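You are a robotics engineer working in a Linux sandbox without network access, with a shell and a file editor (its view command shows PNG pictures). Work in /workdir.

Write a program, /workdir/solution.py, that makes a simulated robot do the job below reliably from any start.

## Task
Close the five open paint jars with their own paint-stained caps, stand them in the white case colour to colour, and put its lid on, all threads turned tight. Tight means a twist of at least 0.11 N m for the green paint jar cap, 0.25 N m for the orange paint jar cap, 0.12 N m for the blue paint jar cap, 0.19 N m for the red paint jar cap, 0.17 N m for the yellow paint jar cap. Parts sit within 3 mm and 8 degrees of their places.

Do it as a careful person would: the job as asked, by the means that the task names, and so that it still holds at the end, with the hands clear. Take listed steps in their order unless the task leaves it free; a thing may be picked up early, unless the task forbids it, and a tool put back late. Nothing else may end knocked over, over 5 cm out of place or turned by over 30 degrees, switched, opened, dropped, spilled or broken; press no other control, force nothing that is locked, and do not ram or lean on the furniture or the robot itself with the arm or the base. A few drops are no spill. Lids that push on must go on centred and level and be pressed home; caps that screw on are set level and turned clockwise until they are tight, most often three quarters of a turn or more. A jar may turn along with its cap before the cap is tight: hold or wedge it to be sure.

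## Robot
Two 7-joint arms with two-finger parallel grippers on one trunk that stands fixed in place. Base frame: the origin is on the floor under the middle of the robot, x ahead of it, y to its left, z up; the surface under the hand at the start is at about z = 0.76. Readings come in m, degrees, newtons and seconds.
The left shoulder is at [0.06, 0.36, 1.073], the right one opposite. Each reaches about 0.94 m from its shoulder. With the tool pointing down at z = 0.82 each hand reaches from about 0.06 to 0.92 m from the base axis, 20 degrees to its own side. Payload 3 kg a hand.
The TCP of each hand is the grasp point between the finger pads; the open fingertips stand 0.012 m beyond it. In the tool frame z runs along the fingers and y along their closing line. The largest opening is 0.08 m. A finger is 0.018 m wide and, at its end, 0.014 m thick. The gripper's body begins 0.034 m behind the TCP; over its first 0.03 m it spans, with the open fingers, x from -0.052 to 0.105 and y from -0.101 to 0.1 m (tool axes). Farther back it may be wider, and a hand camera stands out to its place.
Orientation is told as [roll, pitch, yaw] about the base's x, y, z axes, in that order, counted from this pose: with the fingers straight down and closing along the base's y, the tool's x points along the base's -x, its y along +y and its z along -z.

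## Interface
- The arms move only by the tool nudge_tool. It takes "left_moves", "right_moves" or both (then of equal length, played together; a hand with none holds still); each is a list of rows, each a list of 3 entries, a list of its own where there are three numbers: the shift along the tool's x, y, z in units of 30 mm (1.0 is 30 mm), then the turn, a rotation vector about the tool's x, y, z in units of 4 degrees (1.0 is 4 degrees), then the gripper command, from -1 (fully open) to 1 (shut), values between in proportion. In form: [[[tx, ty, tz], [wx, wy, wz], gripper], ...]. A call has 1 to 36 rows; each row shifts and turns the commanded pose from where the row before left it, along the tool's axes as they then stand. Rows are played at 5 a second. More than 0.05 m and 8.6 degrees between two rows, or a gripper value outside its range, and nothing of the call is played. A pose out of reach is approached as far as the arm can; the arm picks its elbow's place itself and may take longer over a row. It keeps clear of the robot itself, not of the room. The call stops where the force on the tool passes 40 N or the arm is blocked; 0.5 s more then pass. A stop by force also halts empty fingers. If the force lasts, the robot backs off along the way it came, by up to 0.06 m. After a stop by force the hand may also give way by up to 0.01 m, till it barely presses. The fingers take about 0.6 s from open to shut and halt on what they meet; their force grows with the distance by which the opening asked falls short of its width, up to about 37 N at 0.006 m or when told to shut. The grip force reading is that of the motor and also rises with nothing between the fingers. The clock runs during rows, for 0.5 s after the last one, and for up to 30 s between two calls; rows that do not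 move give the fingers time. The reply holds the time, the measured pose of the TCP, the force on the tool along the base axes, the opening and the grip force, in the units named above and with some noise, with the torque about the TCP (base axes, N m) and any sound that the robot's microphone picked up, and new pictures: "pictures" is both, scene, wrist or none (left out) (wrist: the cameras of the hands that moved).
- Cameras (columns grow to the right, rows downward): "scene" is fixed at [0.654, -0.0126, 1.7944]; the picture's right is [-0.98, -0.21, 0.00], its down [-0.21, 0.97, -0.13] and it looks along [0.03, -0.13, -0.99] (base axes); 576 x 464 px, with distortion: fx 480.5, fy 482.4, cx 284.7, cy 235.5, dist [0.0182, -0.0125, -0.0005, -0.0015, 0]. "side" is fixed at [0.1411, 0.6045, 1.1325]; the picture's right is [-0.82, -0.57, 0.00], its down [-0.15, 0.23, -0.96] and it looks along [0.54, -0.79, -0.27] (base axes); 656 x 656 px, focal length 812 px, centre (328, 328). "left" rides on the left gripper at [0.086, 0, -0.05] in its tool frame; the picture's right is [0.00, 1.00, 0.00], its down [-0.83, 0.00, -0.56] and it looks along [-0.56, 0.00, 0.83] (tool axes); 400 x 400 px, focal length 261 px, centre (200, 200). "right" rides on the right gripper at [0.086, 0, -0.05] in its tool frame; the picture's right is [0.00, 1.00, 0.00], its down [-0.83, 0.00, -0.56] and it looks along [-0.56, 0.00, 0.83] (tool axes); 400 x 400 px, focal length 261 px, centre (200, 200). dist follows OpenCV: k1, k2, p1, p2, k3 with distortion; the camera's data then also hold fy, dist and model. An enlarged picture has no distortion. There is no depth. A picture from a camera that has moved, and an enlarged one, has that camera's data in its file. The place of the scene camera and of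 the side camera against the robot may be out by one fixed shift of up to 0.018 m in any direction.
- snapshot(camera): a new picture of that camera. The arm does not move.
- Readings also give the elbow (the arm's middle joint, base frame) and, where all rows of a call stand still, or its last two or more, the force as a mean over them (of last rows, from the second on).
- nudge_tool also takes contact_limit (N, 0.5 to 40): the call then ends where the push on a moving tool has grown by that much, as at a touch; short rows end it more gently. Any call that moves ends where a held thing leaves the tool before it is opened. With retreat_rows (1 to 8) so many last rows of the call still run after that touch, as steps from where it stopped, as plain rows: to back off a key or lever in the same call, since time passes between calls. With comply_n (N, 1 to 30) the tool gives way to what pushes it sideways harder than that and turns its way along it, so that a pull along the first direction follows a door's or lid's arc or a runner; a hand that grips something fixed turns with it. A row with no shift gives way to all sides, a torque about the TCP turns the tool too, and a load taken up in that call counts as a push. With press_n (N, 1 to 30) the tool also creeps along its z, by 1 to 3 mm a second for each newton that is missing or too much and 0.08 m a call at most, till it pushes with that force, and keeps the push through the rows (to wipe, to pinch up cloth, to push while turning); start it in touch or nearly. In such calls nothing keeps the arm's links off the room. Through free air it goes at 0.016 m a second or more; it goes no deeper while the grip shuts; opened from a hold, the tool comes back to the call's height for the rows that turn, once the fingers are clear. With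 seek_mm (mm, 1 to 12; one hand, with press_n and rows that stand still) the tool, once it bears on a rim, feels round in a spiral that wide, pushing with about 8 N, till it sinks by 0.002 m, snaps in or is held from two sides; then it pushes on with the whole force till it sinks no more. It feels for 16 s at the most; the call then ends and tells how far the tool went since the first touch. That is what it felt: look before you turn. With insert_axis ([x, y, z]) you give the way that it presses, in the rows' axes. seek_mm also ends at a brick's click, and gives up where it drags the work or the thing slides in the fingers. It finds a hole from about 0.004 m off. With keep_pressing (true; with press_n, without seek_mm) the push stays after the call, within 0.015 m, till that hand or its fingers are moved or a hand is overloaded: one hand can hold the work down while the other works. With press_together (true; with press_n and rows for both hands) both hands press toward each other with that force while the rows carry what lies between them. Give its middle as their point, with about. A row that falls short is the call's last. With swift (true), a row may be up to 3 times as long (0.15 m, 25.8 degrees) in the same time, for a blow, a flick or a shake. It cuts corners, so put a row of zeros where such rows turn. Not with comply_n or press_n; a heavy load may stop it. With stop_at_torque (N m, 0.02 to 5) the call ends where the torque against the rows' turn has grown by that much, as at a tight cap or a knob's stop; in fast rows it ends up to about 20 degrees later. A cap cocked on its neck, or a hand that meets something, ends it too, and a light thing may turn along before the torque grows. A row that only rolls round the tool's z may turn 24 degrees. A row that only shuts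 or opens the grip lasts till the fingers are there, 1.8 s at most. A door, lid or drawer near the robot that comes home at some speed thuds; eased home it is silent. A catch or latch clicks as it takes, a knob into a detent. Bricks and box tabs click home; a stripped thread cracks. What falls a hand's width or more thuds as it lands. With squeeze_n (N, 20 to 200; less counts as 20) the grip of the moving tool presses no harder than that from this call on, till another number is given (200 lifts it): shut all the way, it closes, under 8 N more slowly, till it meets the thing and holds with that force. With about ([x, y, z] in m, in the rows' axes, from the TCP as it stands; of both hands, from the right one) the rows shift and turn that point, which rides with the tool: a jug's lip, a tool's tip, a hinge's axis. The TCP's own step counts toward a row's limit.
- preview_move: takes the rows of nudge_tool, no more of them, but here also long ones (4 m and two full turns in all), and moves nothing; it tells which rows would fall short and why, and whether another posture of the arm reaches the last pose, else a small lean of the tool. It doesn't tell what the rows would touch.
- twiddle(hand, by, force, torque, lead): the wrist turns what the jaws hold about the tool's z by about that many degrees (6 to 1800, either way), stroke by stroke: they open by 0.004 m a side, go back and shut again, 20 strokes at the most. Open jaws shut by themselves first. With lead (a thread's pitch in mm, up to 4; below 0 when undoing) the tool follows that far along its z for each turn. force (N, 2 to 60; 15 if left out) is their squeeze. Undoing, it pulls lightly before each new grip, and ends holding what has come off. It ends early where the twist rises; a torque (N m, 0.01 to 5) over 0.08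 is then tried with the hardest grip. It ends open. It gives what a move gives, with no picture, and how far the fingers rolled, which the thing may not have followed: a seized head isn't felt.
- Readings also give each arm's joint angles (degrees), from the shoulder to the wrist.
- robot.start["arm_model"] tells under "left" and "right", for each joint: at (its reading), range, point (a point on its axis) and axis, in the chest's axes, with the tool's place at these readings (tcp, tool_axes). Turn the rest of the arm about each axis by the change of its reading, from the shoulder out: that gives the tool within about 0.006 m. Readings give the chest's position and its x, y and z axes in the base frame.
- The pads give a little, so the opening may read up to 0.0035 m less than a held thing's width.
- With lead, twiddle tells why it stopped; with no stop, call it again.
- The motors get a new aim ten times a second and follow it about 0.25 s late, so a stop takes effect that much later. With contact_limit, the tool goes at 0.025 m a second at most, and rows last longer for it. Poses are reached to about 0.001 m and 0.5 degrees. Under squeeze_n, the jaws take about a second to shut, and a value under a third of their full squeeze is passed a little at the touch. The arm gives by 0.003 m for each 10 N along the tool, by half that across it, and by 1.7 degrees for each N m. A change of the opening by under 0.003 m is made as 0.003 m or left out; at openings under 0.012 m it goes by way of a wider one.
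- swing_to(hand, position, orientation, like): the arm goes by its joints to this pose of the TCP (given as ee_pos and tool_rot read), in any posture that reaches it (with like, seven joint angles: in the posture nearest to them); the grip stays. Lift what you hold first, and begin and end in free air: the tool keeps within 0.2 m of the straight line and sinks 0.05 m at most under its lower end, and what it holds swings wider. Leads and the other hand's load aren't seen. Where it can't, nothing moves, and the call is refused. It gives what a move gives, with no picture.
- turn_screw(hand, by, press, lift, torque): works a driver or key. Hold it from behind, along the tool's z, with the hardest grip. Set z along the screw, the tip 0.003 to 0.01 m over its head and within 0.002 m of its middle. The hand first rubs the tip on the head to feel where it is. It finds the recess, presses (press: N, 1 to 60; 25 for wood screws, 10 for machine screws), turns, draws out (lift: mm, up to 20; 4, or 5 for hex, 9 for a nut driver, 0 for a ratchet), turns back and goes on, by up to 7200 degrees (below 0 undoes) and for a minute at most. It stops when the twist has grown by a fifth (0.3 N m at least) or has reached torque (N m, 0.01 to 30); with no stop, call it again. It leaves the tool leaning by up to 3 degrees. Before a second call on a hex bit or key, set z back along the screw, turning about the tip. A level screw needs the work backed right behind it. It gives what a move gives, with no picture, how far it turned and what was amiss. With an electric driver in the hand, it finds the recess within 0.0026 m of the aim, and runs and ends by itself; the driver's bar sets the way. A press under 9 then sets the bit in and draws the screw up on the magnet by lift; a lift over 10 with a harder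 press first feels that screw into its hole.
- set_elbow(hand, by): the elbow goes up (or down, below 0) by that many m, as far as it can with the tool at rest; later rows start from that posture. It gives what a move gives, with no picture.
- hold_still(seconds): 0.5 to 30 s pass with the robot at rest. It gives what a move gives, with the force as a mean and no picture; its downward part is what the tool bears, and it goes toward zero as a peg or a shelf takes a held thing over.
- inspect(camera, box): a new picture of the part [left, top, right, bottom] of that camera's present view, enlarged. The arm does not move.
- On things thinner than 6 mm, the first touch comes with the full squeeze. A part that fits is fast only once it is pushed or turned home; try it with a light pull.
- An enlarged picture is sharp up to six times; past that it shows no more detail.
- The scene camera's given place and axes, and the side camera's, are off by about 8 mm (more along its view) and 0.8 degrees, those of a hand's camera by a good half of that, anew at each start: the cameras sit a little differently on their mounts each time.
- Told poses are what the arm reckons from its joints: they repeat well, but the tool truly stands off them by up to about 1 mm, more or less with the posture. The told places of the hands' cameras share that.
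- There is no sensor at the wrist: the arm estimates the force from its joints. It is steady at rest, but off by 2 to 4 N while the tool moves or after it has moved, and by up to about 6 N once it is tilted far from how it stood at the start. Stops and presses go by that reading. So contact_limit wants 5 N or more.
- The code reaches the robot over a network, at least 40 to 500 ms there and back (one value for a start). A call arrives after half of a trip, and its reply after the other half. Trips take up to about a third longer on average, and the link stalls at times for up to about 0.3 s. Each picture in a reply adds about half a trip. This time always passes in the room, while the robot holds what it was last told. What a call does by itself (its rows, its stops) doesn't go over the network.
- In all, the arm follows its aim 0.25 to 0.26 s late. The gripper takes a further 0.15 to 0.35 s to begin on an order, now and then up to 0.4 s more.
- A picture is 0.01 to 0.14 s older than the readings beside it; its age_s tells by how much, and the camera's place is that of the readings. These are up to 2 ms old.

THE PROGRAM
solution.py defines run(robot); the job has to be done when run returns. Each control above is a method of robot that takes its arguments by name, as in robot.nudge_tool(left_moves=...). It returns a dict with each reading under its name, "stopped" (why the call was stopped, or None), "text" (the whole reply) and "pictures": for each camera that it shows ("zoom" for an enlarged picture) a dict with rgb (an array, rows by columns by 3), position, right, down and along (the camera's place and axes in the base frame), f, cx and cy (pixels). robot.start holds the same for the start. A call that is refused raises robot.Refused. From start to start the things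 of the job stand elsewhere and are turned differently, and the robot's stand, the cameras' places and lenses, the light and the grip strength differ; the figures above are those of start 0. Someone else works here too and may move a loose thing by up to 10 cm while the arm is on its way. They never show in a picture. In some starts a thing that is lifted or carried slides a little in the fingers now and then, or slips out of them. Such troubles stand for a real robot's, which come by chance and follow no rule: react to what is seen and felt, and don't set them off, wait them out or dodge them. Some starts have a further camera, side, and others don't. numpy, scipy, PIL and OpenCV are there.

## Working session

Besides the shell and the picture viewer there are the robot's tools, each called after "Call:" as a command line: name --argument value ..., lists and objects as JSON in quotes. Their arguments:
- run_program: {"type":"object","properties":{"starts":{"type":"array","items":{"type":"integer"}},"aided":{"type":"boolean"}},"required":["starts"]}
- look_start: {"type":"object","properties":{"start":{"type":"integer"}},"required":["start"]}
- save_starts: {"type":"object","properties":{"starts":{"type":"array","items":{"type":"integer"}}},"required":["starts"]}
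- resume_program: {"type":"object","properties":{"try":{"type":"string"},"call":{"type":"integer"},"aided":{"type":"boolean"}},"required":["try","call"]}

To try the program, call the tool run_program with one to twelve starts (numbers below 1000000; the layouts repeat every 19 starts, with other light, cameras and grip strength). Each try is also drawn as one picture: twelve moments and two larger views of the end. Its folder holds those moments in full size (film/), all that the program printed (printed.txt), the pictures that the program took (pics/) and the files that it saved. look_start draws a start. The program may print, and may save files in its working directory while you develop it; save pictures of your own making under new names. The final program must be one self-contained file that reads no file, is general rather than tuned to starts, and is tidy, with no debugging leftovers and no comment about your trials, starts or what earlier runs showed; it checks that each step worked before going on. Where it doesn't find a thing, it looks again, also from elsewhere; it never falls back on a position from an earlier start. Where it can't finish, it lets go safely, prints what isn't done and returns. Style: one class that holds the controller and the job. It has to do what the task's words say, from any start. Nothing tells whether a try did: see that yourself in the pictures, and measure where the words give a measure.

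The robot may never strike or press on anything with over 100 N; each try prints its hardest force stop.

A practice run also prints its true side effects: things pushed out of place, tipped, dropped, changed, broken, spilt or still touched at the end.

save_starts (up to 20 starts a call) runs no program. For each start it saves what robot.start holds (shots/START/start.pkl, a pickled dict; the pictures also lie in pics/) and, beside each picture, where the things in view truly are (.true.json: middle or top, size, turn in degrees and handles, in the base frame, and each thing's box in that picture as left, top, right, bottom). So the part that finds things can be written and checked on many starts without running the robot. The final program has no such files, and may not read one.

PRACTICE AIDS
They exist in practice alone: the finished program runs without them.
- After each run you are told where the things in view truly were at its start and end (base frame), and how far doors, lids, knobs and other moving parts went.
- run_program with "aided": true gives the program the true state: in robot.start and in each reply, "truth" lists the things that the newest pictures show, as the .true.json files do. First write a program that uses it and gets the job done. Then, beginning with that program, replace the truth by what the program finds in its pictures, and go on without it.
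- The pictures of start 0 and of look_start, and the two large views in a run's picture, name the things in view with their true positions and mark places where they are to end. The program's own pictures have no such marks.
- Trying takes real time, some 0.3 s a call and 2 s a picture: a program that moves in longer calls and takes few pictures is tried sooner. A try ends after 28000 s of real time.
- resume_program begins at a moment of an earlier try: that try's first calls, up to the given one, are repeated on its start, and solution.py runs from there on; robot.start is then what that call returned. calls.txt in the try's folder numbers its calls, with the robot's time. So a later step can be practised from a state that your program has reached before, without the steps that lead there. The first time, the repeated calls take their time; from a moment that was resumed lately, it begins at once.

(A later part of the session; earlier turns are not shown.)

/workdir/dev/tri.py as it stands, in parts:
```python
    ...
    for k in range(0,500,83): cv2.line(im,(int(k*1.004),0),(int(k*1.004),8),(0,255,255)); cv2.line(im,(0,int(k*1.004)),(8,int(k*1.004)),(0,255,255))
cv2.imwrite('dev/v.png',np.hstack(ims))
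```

Call:
run_program --starts '[21,23,24,27,31,33,37,38]' --aided true

```text
start 21: the program ran to its end; ended at 58 s after 37 calls; force stops 0; side effects: none; picture: runs/011_start21/film.png
truly, at the start (base frame, m): paint case middle [0.464, -0.064, 0.769], turned -83.0 degrees; red paint jar middle [0.565, -0.036, 0.779], turned -90.0 degrees; orange paint jar middle [0.565, -0.172, 0.779], turned -90.0 degrees; yellow paint jar middle [0.565, 0.032, 0.779], turned -90.0 degrees; green paint jar middle [0.565, 0.1, 0.779], turned -90.0 degrees; blue paint jar middle [0.573, -0.091, 0.779], turned -91.0 degrees; paint case lid middle [0.486, 0.161, 0.782], turned -103.0 degrees; red paint jar cap middle [0.758, -0.302, 0.766], turned -90.0 degrees; orange paint jar cap middle [0.784, -0.252, 0.766], turned -90.0 degrees; yellow paint jar cap middle [0.758, -0.235, 0.766], turned -90.0 degrees; green paint jar cap middle [0.788, -0.283, 0.766], turned -90.0 degrees; blue paint jar cap middle [0.82, -0.255, 0.766], turned -91.0 degrees; glue gun trigger middle [0.601, -0.332, 0.78], slid to -0.0 (shut 0.0, open 0.014); glue gun middle [0.616, -0.316, 0.782], turned 7.0 degrees; glue gun stand middle [0.68, -0.335, 0.79], turned to 0.0 degrees (shut 0.0, open 80.0); toy wheel middle [0.684, -0.138, 0.763], turned -90.0 degrees
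truly, at the end (base frame, m): paint case middle [0.464, -0.064, 0.769], turned -83.0 degrees; red paint jar middle [0.565, -0.036, 0.779], turned -90.0 degrees; orange paint jar middle [0.565, -0.172, 0.779], turned -90.0 degrees; yellow paint jar middle [0.565, 0.032, 0.779], turned -90.0 degrees; green paint jar middle [0.565, 0.1, 0.779], turned -90.0 degrees; blue paint jar middle [0.573, -0.091, 0.779], turned -91.0 degrees; paint case lid middle [0.486, 0.161, 0.782], turned -103.0 degrees; red paint jar cap middle [0.758, -0.302, 0.766], turned -90.0 degrees; orange paint jar cap middle [0.784, -0.252, 0.766], turned -90.0 degrees; yellow paint jar cap middle [0.758, -0.235, 0.766], turned -90.0 degrees; green paint jar cap middle [0.788, -0.283, 0.766], turned -90.0 degrees; blue paint jar cap middle [0.82, -0.255, 0.766], turned -91.0 degrees; sponge middle [0.51, 0.34, 0.776]; wooden plaque middle [0.63, 0.345, 0.766], turned -86.0 degrees; glue gun trigger middle [0.601, -0.332, 0.78], slid to -0.0 (shut 0.0, open 0.014); glue gun middle [0.616, -0.316, 0.782], turned 7.0 degrees
truly, parts that move: glue gun trigger slides from 0 (shut) to 14 (open) mm: -0 at the start, -0 to -0 on the way, -0 at the end; glue gun stand turns from 0 (shut) to 80 (open) degrees: 0 at the start, 0 to 0 on the way, 0 at the end; steel box lid turns from 0 (shut) to 105 (open) degrees: -0 at the start, -0 to -0 on the way, -0 at the end

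start 23: the program ran to its end; ended at 49 s after 35 calls; force stops 0; side effects: none; picture: runs/011_start23/film.png
truly, at the start (base frame, m): paint case middle [0.553, -0.158, 0.769], turned 85.0 degrees; red paint jar middle [0.665, -0.086, 0.779], turned -90.0 degrees; orange paint jar middle [0.665, -0.222, 0.779], turned -90.0 degrees; yellow paint jar middle [0.665, -0.018, 0.779], turned -90.0 degrees; green paint jar middle [0.665, 0.05, 0.779], turned -90.0 degrees; blue paint jar middle [0.665, -0.154, 0.779], turned -90.0 degrees; paint case lid middle [0.57, 0.113, 0.782], turned -112.0 degrees; red paint jar cap middle [0.858, -0.352, 0.766], turned -90.0 degrees; orange paint jar cap middle [0.884, -0.302, 0.766], turned -90.0 degrees; yellow paint jar cap middle [0.858, -0.285, 0.766], turned -90.0 degrees; green paint jar cap middle [0.888, -0.333, 0.766], turned -90.0 degrees; blue paint jar cap middle [0.915, -0.314, 0.766], turned -90.0 degrees; glue gun trigger middle [0.701, -0.382, 0.78], slid to -0.0 (shut 0.0, open 0.014); glue gun middle [0.716, -0.366, 0.782], turned 7.0 degrees; glue gun stand middle [0.78, -0.385, 0.79], turned to 0.0 degrees (shut 0.0, open 80.0); sponge middle [0.61, 0.29, 0.776]
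truly, at the end (base frame, m): paint case middle [0.553, -0.158, 0.769], turned 85.0 degrees; red paint jar middle [0.665, -0.086, 0.779], turned -90.0 degrees; orange paint jar middle [0.665, -0.222, 0.779], turned -90.0 degrees; yellow paint jar middle [0.665, -0.018, 0.779], turned -90.0 degrees; green paint jar middle [0.665, 0.05, 0.779], turned -90.0 degrees; blue paint jar middle [0.665, -0.154, 0.779], turned -90.0 degrees; paint case lid middle [0.57, 0.113, 0.782], turned -112.0 degrees; red paint jar cap middle [0.858, -0.352, 0.766], turned -90.0 degrees; orange paint jar cap middle [0.884, -0.302, 0.766], turned -90.0 degrees; yellow paint jar cap middle [0.858, -0.285, 0.766], turned -90.0 degrees; green paint jar cap middle [0.888, -0.333, 0.766], turned -90.0 degrees; blue paint jar cap middle [0.915, -0.314, 0.766], turned -90.0 degrees; sponge middle [0.61, 0.29, 0.776]; wooden plaque middle [0.73, 0.295, 0.766], turned -86.0 degrees; mixing cup middle [0.86, 0.24, 0.776], turned -90.0 degrees; glue gun trigger middle [0.701, -0.382, 0.78], slid to -0.0 (shut 0.0, open 0.014)
truly, parts that move: glue gun trigger slides from 0 (shut) to 14 (open) mm: -0 at the start, -0 to -0 on the way, -0 at the end; glue gun stand turns from 0 (shut) to 80 (open) degrees: 0 at the start, 0 to 0 on the way, 0 at the end; steel box lid turns from 0 (shut) to 105 (open) degrees: -0 at the start, -0 to -0 on the way, -0 at the end
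no ik C3

start 24: the program ran to its end; ended at 45 s after 37 calls; force stops 0; side effects: none; picture: runs/011_start24/film.png
truly, at the start (base frame, m): paint case middle [0.552, -0.063, 0.769], turned -87.0 degrees; red paint jar middle [0.615, -0.036, 0.779], turned -90.0 degrees; orange paint jar middle [0.615, -0.172, 0.779], turned -90.0 degrees; yellow paint jar middle [0.615, 0.032, 0.779], turned -90.0 degrees; green paint jar middle [0.615, 0.1, 0.779], turned -90.0 degrees; blue paint jar middle [0.626, -0.116, 0.779], turned -86.0 degrees; paint case lid middle [0.575, 0.168, 0.782], turned 178.0 degrees; red paint jar cap middle [0.808, -0.302, 0.766], turned -90.0 degrees; orange paint jar cap middle [0.834, -0.252, 0.766], turned -90.0 degrees; yellow paint jar cap middle [0.808, -0.235, 0.766], turned -90.0 degrees; green paint jar cap middle [0.838, -0.283, 0.766], turned -90.0 degrees; blue paint jar cap middle [0.887, -0.257, 0.766], turned -86.0 degrees; glue gun trigger middle [0.651, -0.332, 0.78], slid to -0.0 (shut 0.0, open 0.014); glue gun stand middle [0.73, -0.335, 0.79], turned to 0.0 degrees (shut 0.0, open 80.0); glue gun middle [0.666, -0.316, 0.782], turned 7.0 degrees; sponge middle [0.56, 0.34, 0.776]
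truly, at the end (base frame, m): paint case middle [0.552, -0.063, 0.769], turned -87.0 degrees; red paint jar middle [0.615, -0.036, 0.779], turned -90.0 degrees; orange paint jar middle [0.615, -0.172, 0.779], turned -90.0 degrees; yellow paint jar middle [0.615, 0.032, 0.779], turned -90.0 degrees; green paint jar middle [0.615, 0.1, 0.779], turned -90.0 degrees; blue paint jar middle [0.626, -0.116, 0.779], turned -86.0 degrees; paint case lid middle [0.575, 0.168, 0.782], turned 178.0 degrees; red paint jar cap middle [0.808, -0.302, 0.766], turned -90.0 degrees; orange paint jar cap middle [0.834, -0.252, 0.766], turned -90.0 degrees; yellow paint jar cap middle [0.808, -0.235, 0.766], turned -90.0 degrees; green paint jar cap middle [0.838, -0.283, 0.766], turned -90.0 degrees; blue paint jar cap middle [0.887, -0.257, 0.766], turned -86.0 degrees; sponge middle [0.56, 0.34, 0.776]; wooden plaque middle [0.68, 0.345, 0.766], turned -86.0 degrees; mixing cup middle [0.81, 0.29, 0.776], turned -90.0 degrees; mixing cup middle [0.805, 0.365, 0.776], turned -90.0 degrees
truly, parts that move: glue gun trigger slides from 0 (shut) to 14 (open) mm: -0 at the start, -0 to -0 on the way, -0 at the end; glue gun stand turns from 0 (shut) to 80 (open) degrees: 0 at the start, 0 to 0 on the way, 0 at the end; steel box lid turns from 0 (shut) to 105 (open) degrees: -0 at the start, -0 to -0 on the way, -0 at the end

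start 27: the program ran to its end; ended at 49 s after 37 calls; force stops 0; side effects: none; picture: runs/011_start27/film.png
truly, at the start (base frame, m): paint case middle [0.482, -0.094, 0.769], turned 77.0 degrees; red paint jar middle [0.565, -0.036, 0.779], turned -90.0 degrees; orange paint jar middle [0.565, -0.172, 0.779], turned -90.0 degrees; yellow paint jar middle [0.565, 0.032, 0.779], turned -90.0 degrees; green paint jar middle [0.565, 0.1, 0.779], turned -90.0 degrees; blue paint jar middle [0.566, -0.121, 0.779], turned -84.0 degrees; paint case lid middle [0.457, 0.16, 0.782], turned -77.0 degrees; red paint jar cap middle [0.758, -0.302, 0.766], turned -90.0 degrees; orange paint jar cap middle [0.784, -0.252, 0.766], turned -90.0 degrees; yellow paint jar cap middle [0.758, -0.235, 0.766], turned -90.0 degrees; green paint jar cap middle [0.788, -0.283, 0.766], turned -90.0 degrees; blue paint jar cap middle [0.83, -0.256, 0.766], turned -84.0 degrees; wooden plaque middle [0.63, 0.345, 0.766], turned -86.0 degrees; mixing cup middle [0.76, 0.29, 0.776], turned -90.0 degrees; sponge middle [0.51, 0.34, 0.776]; mixing cup middle [0.755, 0.365, 0.776], turned -90.0 degrees
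truly, at the end (base frame, m): paint case middle [0.482, -0.094, 0.769], turned 77.0 degrees; red paint jar middle [0.565, -0.036, 0.779], turned -90.0 degrees; orange paint jar middle [0.565, -0.172, 0.779], turned -90.0 degrees; yellow paint jar middle [0.565, 0.032, 0.779], turned -90.0 degrees; green paint jar middle [0.565, 0.1, 0.779], turned -90.0 degrees; blue paint jar middle [0.566, -0.121, 0.779], turned -84.0 degrees; paint case lid middle [0.457, 0.16, 0.782], turned -77.0 degrees; red paint jar cap middle [0.758, -0.302, 0.766], turned -90.0 degrees; orange paint jar cap middle [0.784, -0.252, 0.766], turned -90.0 degrees; yellow paint jar cap middle [0.758, -0.235, 0.766], turned -90.0 degrees; green paint jar cap middle [0.788, -0.283, 0.766], turned -90.0 degrees; blue paint jar cap middle [0.83, -0.256, 0.766], turned -84.0 degrees; sponge middle [0.51, 0.34, 0.776]; wooden plaque middle [0.63, 0.345, 0.766], turned -86.0 degrees; glue gun trigger middle [0.601, -0.332, 0.78], slid to -0.0 (shut 0.0, open 0.014); glue gun middle [0.617, -0.316, 0.782], turned 7.0 degrees
truly, parts that move: glue gun trigger slides from 0 (shut) to 14 (open) mm: -0 at the start, -0 to -0 on the way, -0 at the end; glue gun stand turns from 0 (shut) to 80 (open) degrees: 0 at the start, 0 to 0 on the way, 0 at the end; steel box lid turns from 0 (shut) to 105 (open) degrees: -0 at the start, -0 to -0 on the way, -0 at the end

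start 31: the program ran to its end; ended at 41 s after 37 calls; force stops 0; side effects: none; picture: runs/011_start31/film.png
truly, at the start (base frame, m): paint case middle [0.453, -0.094, 0.769], turned -107.0 degrees; red paint jar middle [0.565, -0.036, 0.779], turned -90.0 degrees; orange paint jar middle [0.565, -0.172, 0.779], turned -90.0 degrees; yellow paint jar middle [0.565, 0.032, 0.779], turned -90.0 degrees; green paint jar middle [0.565, 0.1, 0.779], turned -90.0 degrees; blue paint jar middle [0.565, -0.104, 0.779], turned -90.0 degrees; paint case lid middle [0.451, 0.139, 0.782], turned -75.0 degrees; red paint jar cap middle [0.758, -0.302, 0.766], turned -90.0 degrees; orange paint jar cap middle [0.784, -0.252, 0.766], turned -90.0 degrees; yellow paint jar cap middle [0.758, -0.235, 0.766], turned -90.0 degrees; green paint jar cap middle [0.788, -0.283, 0.766], turned -90.0 degrees; blue paint jar cap middle [0.815, -0.264, 0.766], turned -90.0 degrees; glue gun trigger middle [0.601, -0.332, 0.78], slid to -0.0 (shut 0.0, open 0.014); glue gun middle [0.616, -0.316, 0.782], turned 7.0 degrees; glue gun stand middle [0.68, -0.335, 0.79], turned to 0.0 degrees (shut 0.0, open 80.0); clay saucer middle [0.701, -0.356, 0.767], turned -90.0 degrees
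truly, at the end (base frame, m): paint case middle [0.453, -0.094, 0.769], turned -107.0 degrees; red paint jar middle [0.565, -0.036, 0.779], turned -90.0 degrees; orange paint jar middle [0.565, -0.172, 0.779], turned -90.0 degrees; yellow paint jar middle [0.565, 0.032, 0.779], turned -90.0 degrees; green paint jar middle [0.565, 0.1, 0.779], turned -90.0 degrees; blue paint jar middle [0.565, -0.104, 0.779], turned -90.0 degrees; paint case lid middle [0.451, 0.139, 0.782], turned -75.0 degrees; red paint jar cap middle [0.758, -0.302, 0.766], turned -90.0 degrees; orange paint jar cap middle [0.784, -0.252, 0.766], turned -90.0 degrees; yellow paint jar cap middle [0.758, -0.235, 0.766], turned -90.0 degrees; green paint jar cap middle [0.788, -0.283, 0.766], turned -90.0 degrees; blue paint jar cap middle [0.815, -0.264, 0.766], turned -90.0 degrees; sponge middle [0.51, 0.34, 0.776]; glue gun trigger middle [0.601, -0.332, 0.78], slid to -0.0 (shut 0.0, open 0.014); glue gun middle [0.616, -0.316, 0.782], turned 7.0 degrees; wooden plaque middle [0.63, 0.345, 0.766], turned -86.0 degrees
truly, parts that move: glue gun trigger slides from 0 (shut) to 14 (open) mm: -0 at the start, -0 to -0 on the way, -0 at the end; glue gun stand turns from 0 (shut) to 80 (open) degrees: 0 at the start, 0 to 0 on the way, 0 at the end; steel box lid turns from 0 (shut) to 105 (open) degrees: -0 at the start, -0 to -0 on the way, -0 at the end

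start 33: the program ran to its end; ended at 57 s after 37 calls; force stops 0; side effects: none; picture: runs/011_start33/film.png
truly, at the start (base frame, m): paint case middle [0.529, -0.092, 0.769], turned -94.0 degrees; red paint jar middle [0.615, -0.086, 0.779], turned -90.0 degrees; orange paint jar middle [0.615, -0.222, 0.779], turned -90.0 degrees; yellow paint jar middle [0.615, -0.018, 0.779], turned -90.0 degrees; green paint jar middle [0.615, 0.05, 0.779], turned -90.0 degrees; blue paint jar middle [0.638, -0.147, 0.779], turned -89.0 degrees; paint case lid middle [0.599, 0.165, 0.782], turned 176.0 degrees; red paint jar cap middle [0.808, -0.352, 0.766], turned -90.0 degrees; orange paint jar cap middle [0.834, -0.302, 0.766], turned -90.0 degrees; yellow paint jar cap middle [0.808, -0.285, 0.766], turned -90.0 degrees; green paint jar cap middle [0.838, -0.333, 0.766], turned -90.0 degrees; blue paint jar cap middle [0.89, -0.304, 0.766], turned -89.0 degrees; glue gun trigger middle [0.651, -0.382, 0.78], slid to -0.0 (shut 0.0, open 0.014); sponge middle [0.56, 0.29, 0.776]; glue gun middle [0.666, -0.366, 0.782], turned 7.0 degrees; toy wheel middle [0.734, -0.188, 0.763], turned -90.0 degrees
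truly, at the end (base frame, m): paint case middle [0.529, -0.092, 0.769], turned -94.0 degrees; red paint jar middle [0.615, -0.086, 0.779], turned -90.0 degrees; orange paint jar middle [0.615, -0.222, 0.779], turned -90.0 degrees; yellow paint jar middle [0.615, -0.018, 0.779], turned -90.0 degrees; green paint jar middle [0.615, 0.05, 0.779], turned -90.0 degrees; blue paint jar middle [0.638, -0.147, 0.779], turned -89.0 degrees; paint case lid middle [0.599, 0.165, 0.782], turned 176.0 degrees; red paint jar cap middle [0.808, -0.352, 0.766], turned -90.0 degrees; orange paint jar cap middle [0.834, -0.302, 0.766], turned -90.0 degrees; yellow paint jar cap middle [0.808, -0.285, 0.766], turned -90.0 degrees; green paint jar cap middle [0.838, -0.333, 0.766], turned -90.0 degrees; blue paint jar cap middle [0.89, -0.304, 0.766], turned -89.0 degrees; sponge middle [0.56, 0.29, 0.776]; wooden plaque middle [0.68, 0.295, 0.766], turned -86.0 degrees; mixing cup middle [0.81, 0.24, 0.776], turned -90.0 degrees; mixing cup middle [0.805, 0.315, 0.776], turned -90.0 degrees
truly, parts that move: glue gun trigger slides from 0 (shut) to 14 (open) mm: -0 at the start, -0 to -0 on the way, -0 at the end; glue gun stand turns from 0 (shut) to 80 (open) degrees: 0 at the start, 0 to 0 on the way, 0 at the end; steel box lid turns from 0 (shut) to 105 (open) degrees: -0 at the start, -0 to -0 on the way, -0 at the end

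start 37: the program ran to its end; ended at 45 s after 35 calls; force stops 0; side effects: none; picture: runs/011_start37/film.png
truly, at the start (base frame, m): paint case middle [0.561, -0.115, 0.769], turned -86.0 degrees; red paint jar middle [0.665, -0.086, 0.779], turned -90.0 degrees; orange paint jar middle [0.665, -0.222, 0.779], turned -90.0 degrees; yellow paint jar middle [0.665, -0.018, 0.779], turned -90.0 degrees; green paint jar middle [0.665, 0.05, 0.779], turned -90.0 degrees; blue paint jar middle [0.669, -0.163, 0.779], turned -86.0 degrees; paint case lid middle [0.563, 0.117, 0.782], turned 72.0 degrees; red paint jar cap middle [0.858, -0.352, 0.766], turned -90.0 degrees; orange paint jar cap middle [0.884, -0.302, 0.766], turned -90.0 degrees; yellow paint jar cap middle [0.858, -0.285, 0.766], turned -90.0 degrees; green paint jar cap middle [0.888, -0.333, 0.766], turned -90.0 degrees; blue paint jar cap middle [0.931, -0.302, 0.766], turned -86.0 degrees; sponge middle [0.61, 0.29, 0.776]; glue gun trigger middle [0.701, -0.382, 0.78], slid to -0.0 (shut 0.0, open 0.014); glue gun middle [0.716, -0.366, 0.782], turned 7.0 degrees; glue gun stand middle [0.78, -0.385, 0.79], turned to 0.0 degrees (shut 0.0, open 80.0)
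truly, at the end (base frame, m): paint case middle [0.561, -0.115, 0.769], turned -86.0 degrees; red paint jar middle [0.665, -0.086, 0.779], turned -90.0 degrees; orange paint jar middle [0.665, -0.222, 0.779], turned -90.0 degrees; yellow paint jar middle [0.665, -0.018, 0.779], turned -90.0 degrees; green paint jar middle [0.665, 0.05, 0.779], turned -90.0 degrees; blue paint jar middle [0.669, -0.163, 0.779], turned -86.0 degrees; paint case lid middle [0.563, 0.117, 0.782], turned 72.0 degrees; red paint jar cap middle [0.858, -0.352, 0.766], turned -90.0 degrees; orange paint jar cap middle [0.884, -0.302, 0.766], turned -90.0 degrees; yellow paint jar cap middle [0.858, -0.285, 0.766], turned -90.0 degrees; green paint jar cap middle [0.888, -0.333, 0.766], turned -90.0 degrees; blue paint jar cap middle [0.931, -0.302, 0.766], turned -86.0 degrees; sponge middle [0.61, 0.29, 0.776]; wooden plaque middle [0.73, 0.295, 0.766], turned -86.0 degrees; mixing cup middle [0.86, 0.24, 0.776], turned -90.0 degrees; glue gun trigger middle [0.701, -0.382, 0.78], slid to -0.0 (shut 0.0, open 0.014)
truly, parts that move: glue gun trigger slides from 0 (shut) to 14 (open) mm: -0 at the start, -0 to -0 on the way, -0 at the end; glue gun stand turns from 0 (shut) to 80 (open) degrees: 0 at the start, 0 to 0 on the way, 0 at the end; steel box lid turns from 0 (shut) to 105 (open) degrees: -0 at the start, -0 to -0 on the way, -0 at the end
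no ik C3

start 38: the program ran to its end; ended at 57 s after 33 calls; force stops 0; side effects: none; picture: runs/011_start38/film.png
truly, at the start (base frame, m): paint case middle [0.572, -0.085, 0.769], turned -98.0 degrees; red paint jar middle [0.665, -0.086, 0.779], turned -90.0 degrees; orange paint jar middle [0.665, -0.222, 0.779], turned -90.0 degrees; yellow paint jar middle [0.665, -0.018, 0.779], turned -90.0 degrees; green paint jar middle [0.665, 0.05, 0.779], turned -90.0 degrees; blue paint jar middle [0.665, -0.154, 0.779], turned -90.0 degrees; paint case lid middle [0.676, 0.176, 0.782], turned -179.0 degrees; red paint jar cap middle [0.858, -0.352, 0.766], turned -90.0 degrees; orange paint jar cap middle [0.884, -0.302, 0.766], turned -90.0 degrees; yellow paint jar cap middle [0.858, -0.285, 0.766], turned -90.0 degrees; green paint jar cap middle [0.888, -0.333, 0.766], turned -90.0 degrees; blue paint jar cap middle [0.915, -0.314, 0.766], turned -90.0 degrees; sponge middle [0.61, 0.29, 0.776]; wooden plaque middle [0.73, 0.295, 0.766], turned -86.0 degrees; sanding block middle [0.615, 0.47, 0.775], turned -96.0 degrees; toy truck middle [0.665, -0.612, 0.785], turned -78.0 degrees
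truly, at the end (base frame, m): paint case middle [0.572, -0.085, 0.769], turned -98.0 degrees; red paint jar middle [0.665, -0.086, 0.779], turned -90.0 degrees; orange paint jar middle [0.665, -0.222, 0.779], turned -90.0 degrees; yellow paint jar middle [0.665, -0.018, 0.779], turned -90.0 degrees; green paint jar middle [0.665, 0.05, 0.779], turned -90.0 degrees; blue paint jar middle [0.665, -0.154, 0.779], turned -90.0 degrees; paint case lid middle [0.676, 0.176, 0.782], turned -179.0 degrees; red paint jar cap middle [0.858, -0.352, 0.766], turned -90.0 degrees; orange paint jar cap middle [0.884, -0.302, 0.766], turned -90.0 degrees; yellow paint jar cap middle [0.858, -0.285, 0.766], turned -90.0 degrees; green paint jar cap middle [0.888, -0.333, 0.766], turned -90.0 degrees; blue paint jar cap middle [0.915, -0.314, 0.766], turned -90.0 degrees; sponge middle [0.61, 0.29, 0.776]; wooden plaque middle [0.73, 0.295, 0.766], turned -86.0 degrees; mixing cup middle [0.86, 0.24, 0.776], turned -90.0 degrees; mixing cup middle [0.855, 0.315, 0.776], turned -90.0 degrees
truly, parts that move: glue gun trigger slides from 0 (shut) to 14 (open) mm: -0 at the start, -0 to -0 on the way, -0 at the end; glue gun stand turns from 0 (shut) to 80 (open) degrees: 0 at the start, 0 to 0 on the way, 0 at the end; steel box lid turns from 0 (shut) to 105 (open) degrees: -0 at the start, -0 to -0 on the way, -0 at the end
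no ik C3
no ik lid0
```

```bash
cd /workdir; ls -d runs/* | tail -8; cat > dev/sheet.py <<'E'
import pickle,sys,cv2,numpy as np
data,T=pickle.load(open(sys.argv[1]+'/data.pkl','rb'))
ims=[]
for d in data:
    im=d['cam']['rgb'][:,:,::-1]; k=300/max(im.shape[:2]); im=cv2.resize(im,None,fx=k,fy=k,interpolation=cv2.INTER_AREA); c=np.zeros((300,300,3),np.uint8); c[:im.shape[0],:im.shape[1]]=im
    cv2.putText(c,d['tag'],(3,14),0,0.5,(0,0,255),1); ims.append(c)
while len(ims)%6: ims.append(ims[0]*0)
cv2.imwrite('dev/v.png',np.vstack([np.hstack(ims[i:i+6]) for i in range(0,len(ims),6)]))
E
python3 dev/sheet.py $(ls -d runs/* | tail -1)
```

```text
runs/011_start21
runs/011_start23
runs/011_start24
runs/011_start27
runs/011_start31
runs/011_start33
runs/011_start37
runs/011_start38
```

View /workdir/dev/v.png

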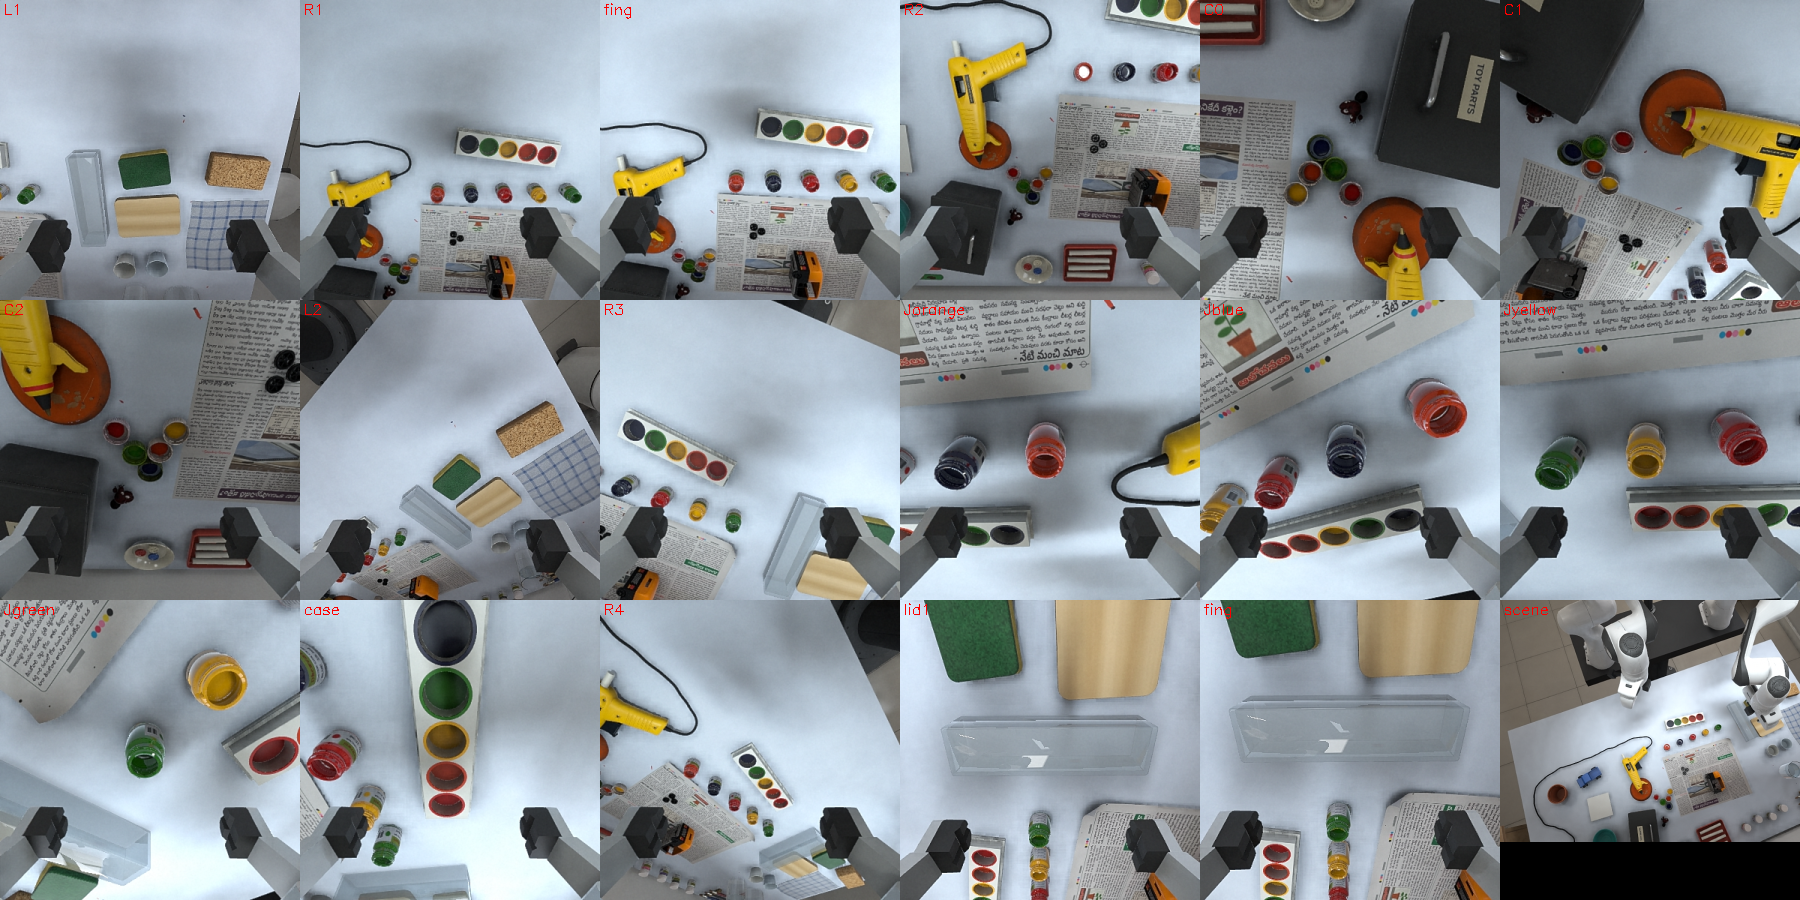

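```bash
cd /workdir; ls; ls dev runs; cat dev/base.py; cat dev/c1.py
```

```text
dev
pics
runs
shots
solution.py
start0
dev:
base.py
c1.py
e1.py
e2.py
e3.py
e4.py
e5.py
e6.py
e7.py
e8.py
g1.py
k1.py
m_scene_0.png
m_scene_1.png
m_scene_2.png
mont.py
mt.py
ortho.py
sheet.py
summ.py
tri.py
v.png
z1.png

runs:
002_start0
003_start0
004_start1
005_start1
006_start1
007_start1
008_start1
009_start1
010_start1
011_start21
011_start23
011_start24
011_start27
011_start31
011_start33
011_start37
011_start38
import numpy as np, cv2, time, pickle
from scipy.spatial.transform import Rotation as Rot
R0=np.diag([-1.,1.,-1.])
def rpy2R(r): return Rot.from_euler('xyz',r,degrees=True).as_matrix()@R0
def R2rpy(R): return Rot.from_matrix(R@R0).as_euler('xyz',degrees=True)
def rot(axis,deg):
    a=np.asarray(axis,float); return Rot.from_rotvec(a/np.linalg.norm(a)*np.radians(deg)).as_matrix()
def Rz(d): return rot([0,0,1],d)
def Ry(d): return rot([0,1,0],d)
def Rx(d): return rot([1,0,0],d)
def frame(z,x):
    z=np.asarray(z,float); z=z/np.linalg.norm(z); x=np.asarray(x,float); x=x-z*(x@z); x/=np.linalg.norm(x)
    return np.c_[x,np.cross(z,x),z]
class Arm:
    def __init__(s,m,chest):
        s.q0=np.array(m['at']); s.rng=np.array(m['range']); s.pt=np.array(m['point'])+chest
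        s.ax=np.array(m['axis']); s.ax/=np.linalg.norm(s.ax,axis=1)[:,None]
        s.p0=np.array(m['tcp'])+chest; s.R0=Rot.from_matrix(np.array(m['tool_axes']).T).as_matrix()
    def fk(s,q):
        R=np.eye(3); t=np.zeros(3); P=[];A=[]
        Rs=Rot.from_rotvec(s.ax*np.radians(np.asarray(q)-s.q0)[:,None]).as_matrix()
        for i in range(7):
            P.append(R@s.pt[i]+t);A.append(R@s.ax[i])
            t=t+R@(s.pt[i]-Rs[i]@s.pt[i]); R=R@Rs[i]
        return R@s.p0+t,R@s.R0,np.array(P),np.array(A)
    def ik(s,p,R,q,margin=4,it=100):
        q=np.array(q,float)
        for k in range(it):
            p1,R1,P,A=s.fk(q)
            e=np.r_[p-p1,0.3*Rot.from_matrix(R@R1.T).as_rotvec()]
            if np.linalg.norm(e)<1e-4: return q,True
            J=np.r_[np.cross(A,p1-P).T,0.3*A.T]
            dq=np.degrees(J.T@np.linalg.solve(J@J.T+1e-4*np.eye(6),e))
            dq*=min(1,15/np.abs(dq).max())
            q=np.clip(q+dq,s.rng[:,0]+margin,s.rng[:,1]-margin)
        return q,False
class Base:
    def __init__(s,robot):
        s.r=robot; s.last=robot.start if "left_ee_pos" in robot.start else robot.hold_still(seconds=0.5); s.g={'left':-1.,'right':-1.}; s.truth={}
        s.note(robot.start)
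    def note(s,o):
        if 'left_ee_pos' in o: s.last=o
        if o.get('truth'):
            t=o['truth']
            if isinstance(t,dict): t=t.get('things',t)
            try:
                for x in t: s.truth[x['name']]=x
            except Exception as e: print('truth?',t)
        return o
    def pose(s,h): return np.array(s.last[h+'_ee_pos']),rpy2R(s.last[h+'_tool_rot'])
    def rows(s,h,p,R,step=0.03,turn=7.,n=None,g=None):
        p0,Ra=s.pose(h)
        if p is None: p=p0
        if R is None: R=Ra
        w=Rot.from_matrix(Ra.T@R).as_rotvec()
        n=n or max(1,int(np.ceil(max(np.linalg.norm(p-p0)/step,np.degrees(np.linalg.norm(w))/turn))))
        out=[]
        for i in range(n):
            Ri=Ra@Rot.from_rotvec(w*i/n).as_matrix()
            out.append([list(map(float,Ri.T@(p-p0)/n/0.03)),list(map(float,np.degrees(w)/n/4)),s.g[h]])
        return out
    def move(s,h,p=None,R=None,step=0.03,turn=7.,still=0,**kw):
        rows=s.rows(h,None if p is None else np.asarray(p,float),R,step,turn)+[[[0,0,0],[0,0,0],s.g[h]]]*still
        for i in range(0,len(rows),36):
            o=s.note(s.r.nudge_tool(**{h+'_moves':rows[i:i+36]},**kw))
            if o['stopped']: print('  STOP',h,o['stopped']); break
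        return o
    def grip(s,h,w,n=1,**kw):
        s.g[h]=float(np.clip(1-w/0.04,-1,1))
        return s.note(s.r.nudge_tool(**{h+'_moves':[[[0,0,0],[0,0,0],s.g[h]]]*n},**kw))
    def swing(s,h,p,R,like=None):
        kw={} if like is None else {'like':[float(x) for x in like]}
        return s.note(s.r.swing_to(hand=h,position=[float(x) for x in p],orientation=[float(x) for x in R2rpy(R)],**kw))
    def show(s,h,tag=''):
        o=s.last
        print(tag,'t',o['time'],h,o[h+'_ee_pos'],o[h+'_tool_rot'],'F',o[h+'_wrist_force'],'T',o[h+'_wrist_torque'],'w',o[h+'_gripper_width'],o[h+'_grip_force'],'q',[round(x) for x in o[h+'_joint angles']])
    def snap(s,c): return s.note(s.r.snapshot(camera=c))['pictures'][c]
    def zoom(s,c,box): return s.note(s.r.inspect(camera=c,box=[float(b) for b in box]))['pictures']['zoom']
def project(cam,P):
    d=np.asarray(P,float)-cam['position']
    z=d@cam['along']
    return np.stack([cam['cx']+cam['f']*(d@cam['right'])/z,cam['cy']+cam.get('fy',cam['f'])*(d@cam['down'])/z],-1)
def unit(v): return np.asarray(v,float)/np.linalg.norm(v)
UP=np.array([0,0,1.])
def mk(b):
    st=b.r.start
    if 'arm_model' not in st: st=pickle.load(open('/workdir/shots/1/start.pkl','rb'))
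    b.arm={h:Arm(st['arm_model'][h],np.array(st['chest position'])) for h in('left','right')}
def goto(b,h,p,R,seed):
    q,ok=b.arm[h].ik(np.asarray(p,float),R,seed)
    o=b.swing(h,p,R,q)
    if o['stopped']: print('  SWING STOP',o['stopped'])
    return o
def tr(b,*names,cam='scene'):
    b.truth={}; b.snap(cam)
    for n in names:
        t=b.truth.get(n); print('   truth',n,t and (t['centre'],t.get('yaw'),t.get('tilt'),t.get('foot_top_z')))
def zs(b,P,half=45,cam='side'):
    c=pickle.load(open('/workdir/shots/%d/start.pkl'%START,'rb'))['pictures'][cam]
    u=project(c,P); b.zoom(cam,[u[0]-half,u[1]-half,u[0]+half,u[1]+half])
import warnings; warnings.filterwarnings('ignore')
def run(robot):
    b=Base(robot); T=dict(b.truth); mk(b); data=[]
    def shot(tag,h,box=None):
        c=b.snap(h) if box is None else b.zoom(h,box)
        p,R=b.pose(h) if h in b.g else (None,None)
        data.append(dict(tag=tag,h=h,cam=c,p=p,R=R,w=b.last.get(h+'_gripper_width')))
    def view(h,tag,pos,R,seed=None):
        p=np.array(pos)-R@[0.086,0,-0.05]
        q,ok=b.arm[h].ik(p,R,seed or [0,20,0,110,0,50,-R2rpy(R)[2]*(1 if h=='right' else -1)])
        if not ok: print('no ik',tag); return
        try: b.swing(h,p,R,q)
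        except Exception as e: print(tag,e); return
        shot(tag,h)
    view('left','L1',[0.45,0.30,1.13],Ry(15)@R0)
    view('right','R1',[0.45,-0.20,1.13],Ry(15)@R0)
    shot('fing','right',[20,230,380,400])
    view('right','R2',[0.68,-0.28,1.13],Ry(15)@R0)
    T.update(b.truth); c=np.mean([T[k]['centre'] for k in T if k.endswith('cap')],0); c[2]=0.76
    for i,(off,yaw,tilt) in enumerate([([0.03,-0.03,0.25],180,35),([-0.02,-0.13,0.23],110,10),([-0.13,0.0,0.20],0,0),([-0.04,0.14,0.22],-70,0)]):
        view('right',f'C{i}',c+off,Rz(yaw)@Ry(tilt)@R0,[0,40,0,90,0,50,-yaw])
    view('left','L2',[0.40,0.45,1.13],Rz(-40)@Ry(5)@R0)
    view('right','R3',[0.45,0.0,1.10],Rz(20)@Ry(20)@R0)
    T.update(b.truth)
    for k,yaw in (('orange',170),('blue',150),('yellow',170),('green',130)):
        j=np.array(T[k+' paint jar']['centre']); R=Rz(yaw)@R0
        view('right','J'+k,np.r_[j[:2],0.85]+R@[0.086,0,-0.05],R,[20,40,0,100,0,40,-yaw+20])
    t=T['paint case']; yaw=t['yaw']%180; R=Rz(yaw)@R0
    view('right','case',np.r_[t['centre'][:2],0.86]+R@[0.086,0,-0.05],R,[20,20,0,130,0,30,-yaw+20])
    view('right','R4',[0.40,-0.35,1.10],Rz(50)@Ry(0)@R0)
    t=T['paint case lid']; yaw=(t['yaw']+90)%180-90
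    for i,(dy,off,tilt) in enumerate([(0,[0,0,0.27],34),(-90*np.sign(yaw if abs(yaw)>20 else 1),[-0.08,0,0.22],10)]):
        R=Rz(yaw+dy)@Ry(tilt)@R0
        view('left',f'lid{i}',np.r_[t['centre'][:2],0.76]+Rz(yaw+dy)@off,R,[20,20,0,130,0,30,yaw+dy+20])
    shot('fing','left',[20,230,380,400])
    shot('scene','scene'); T.update(b.truth)
    pickle.dump((data,T),open('data.pkl','wb'))
```

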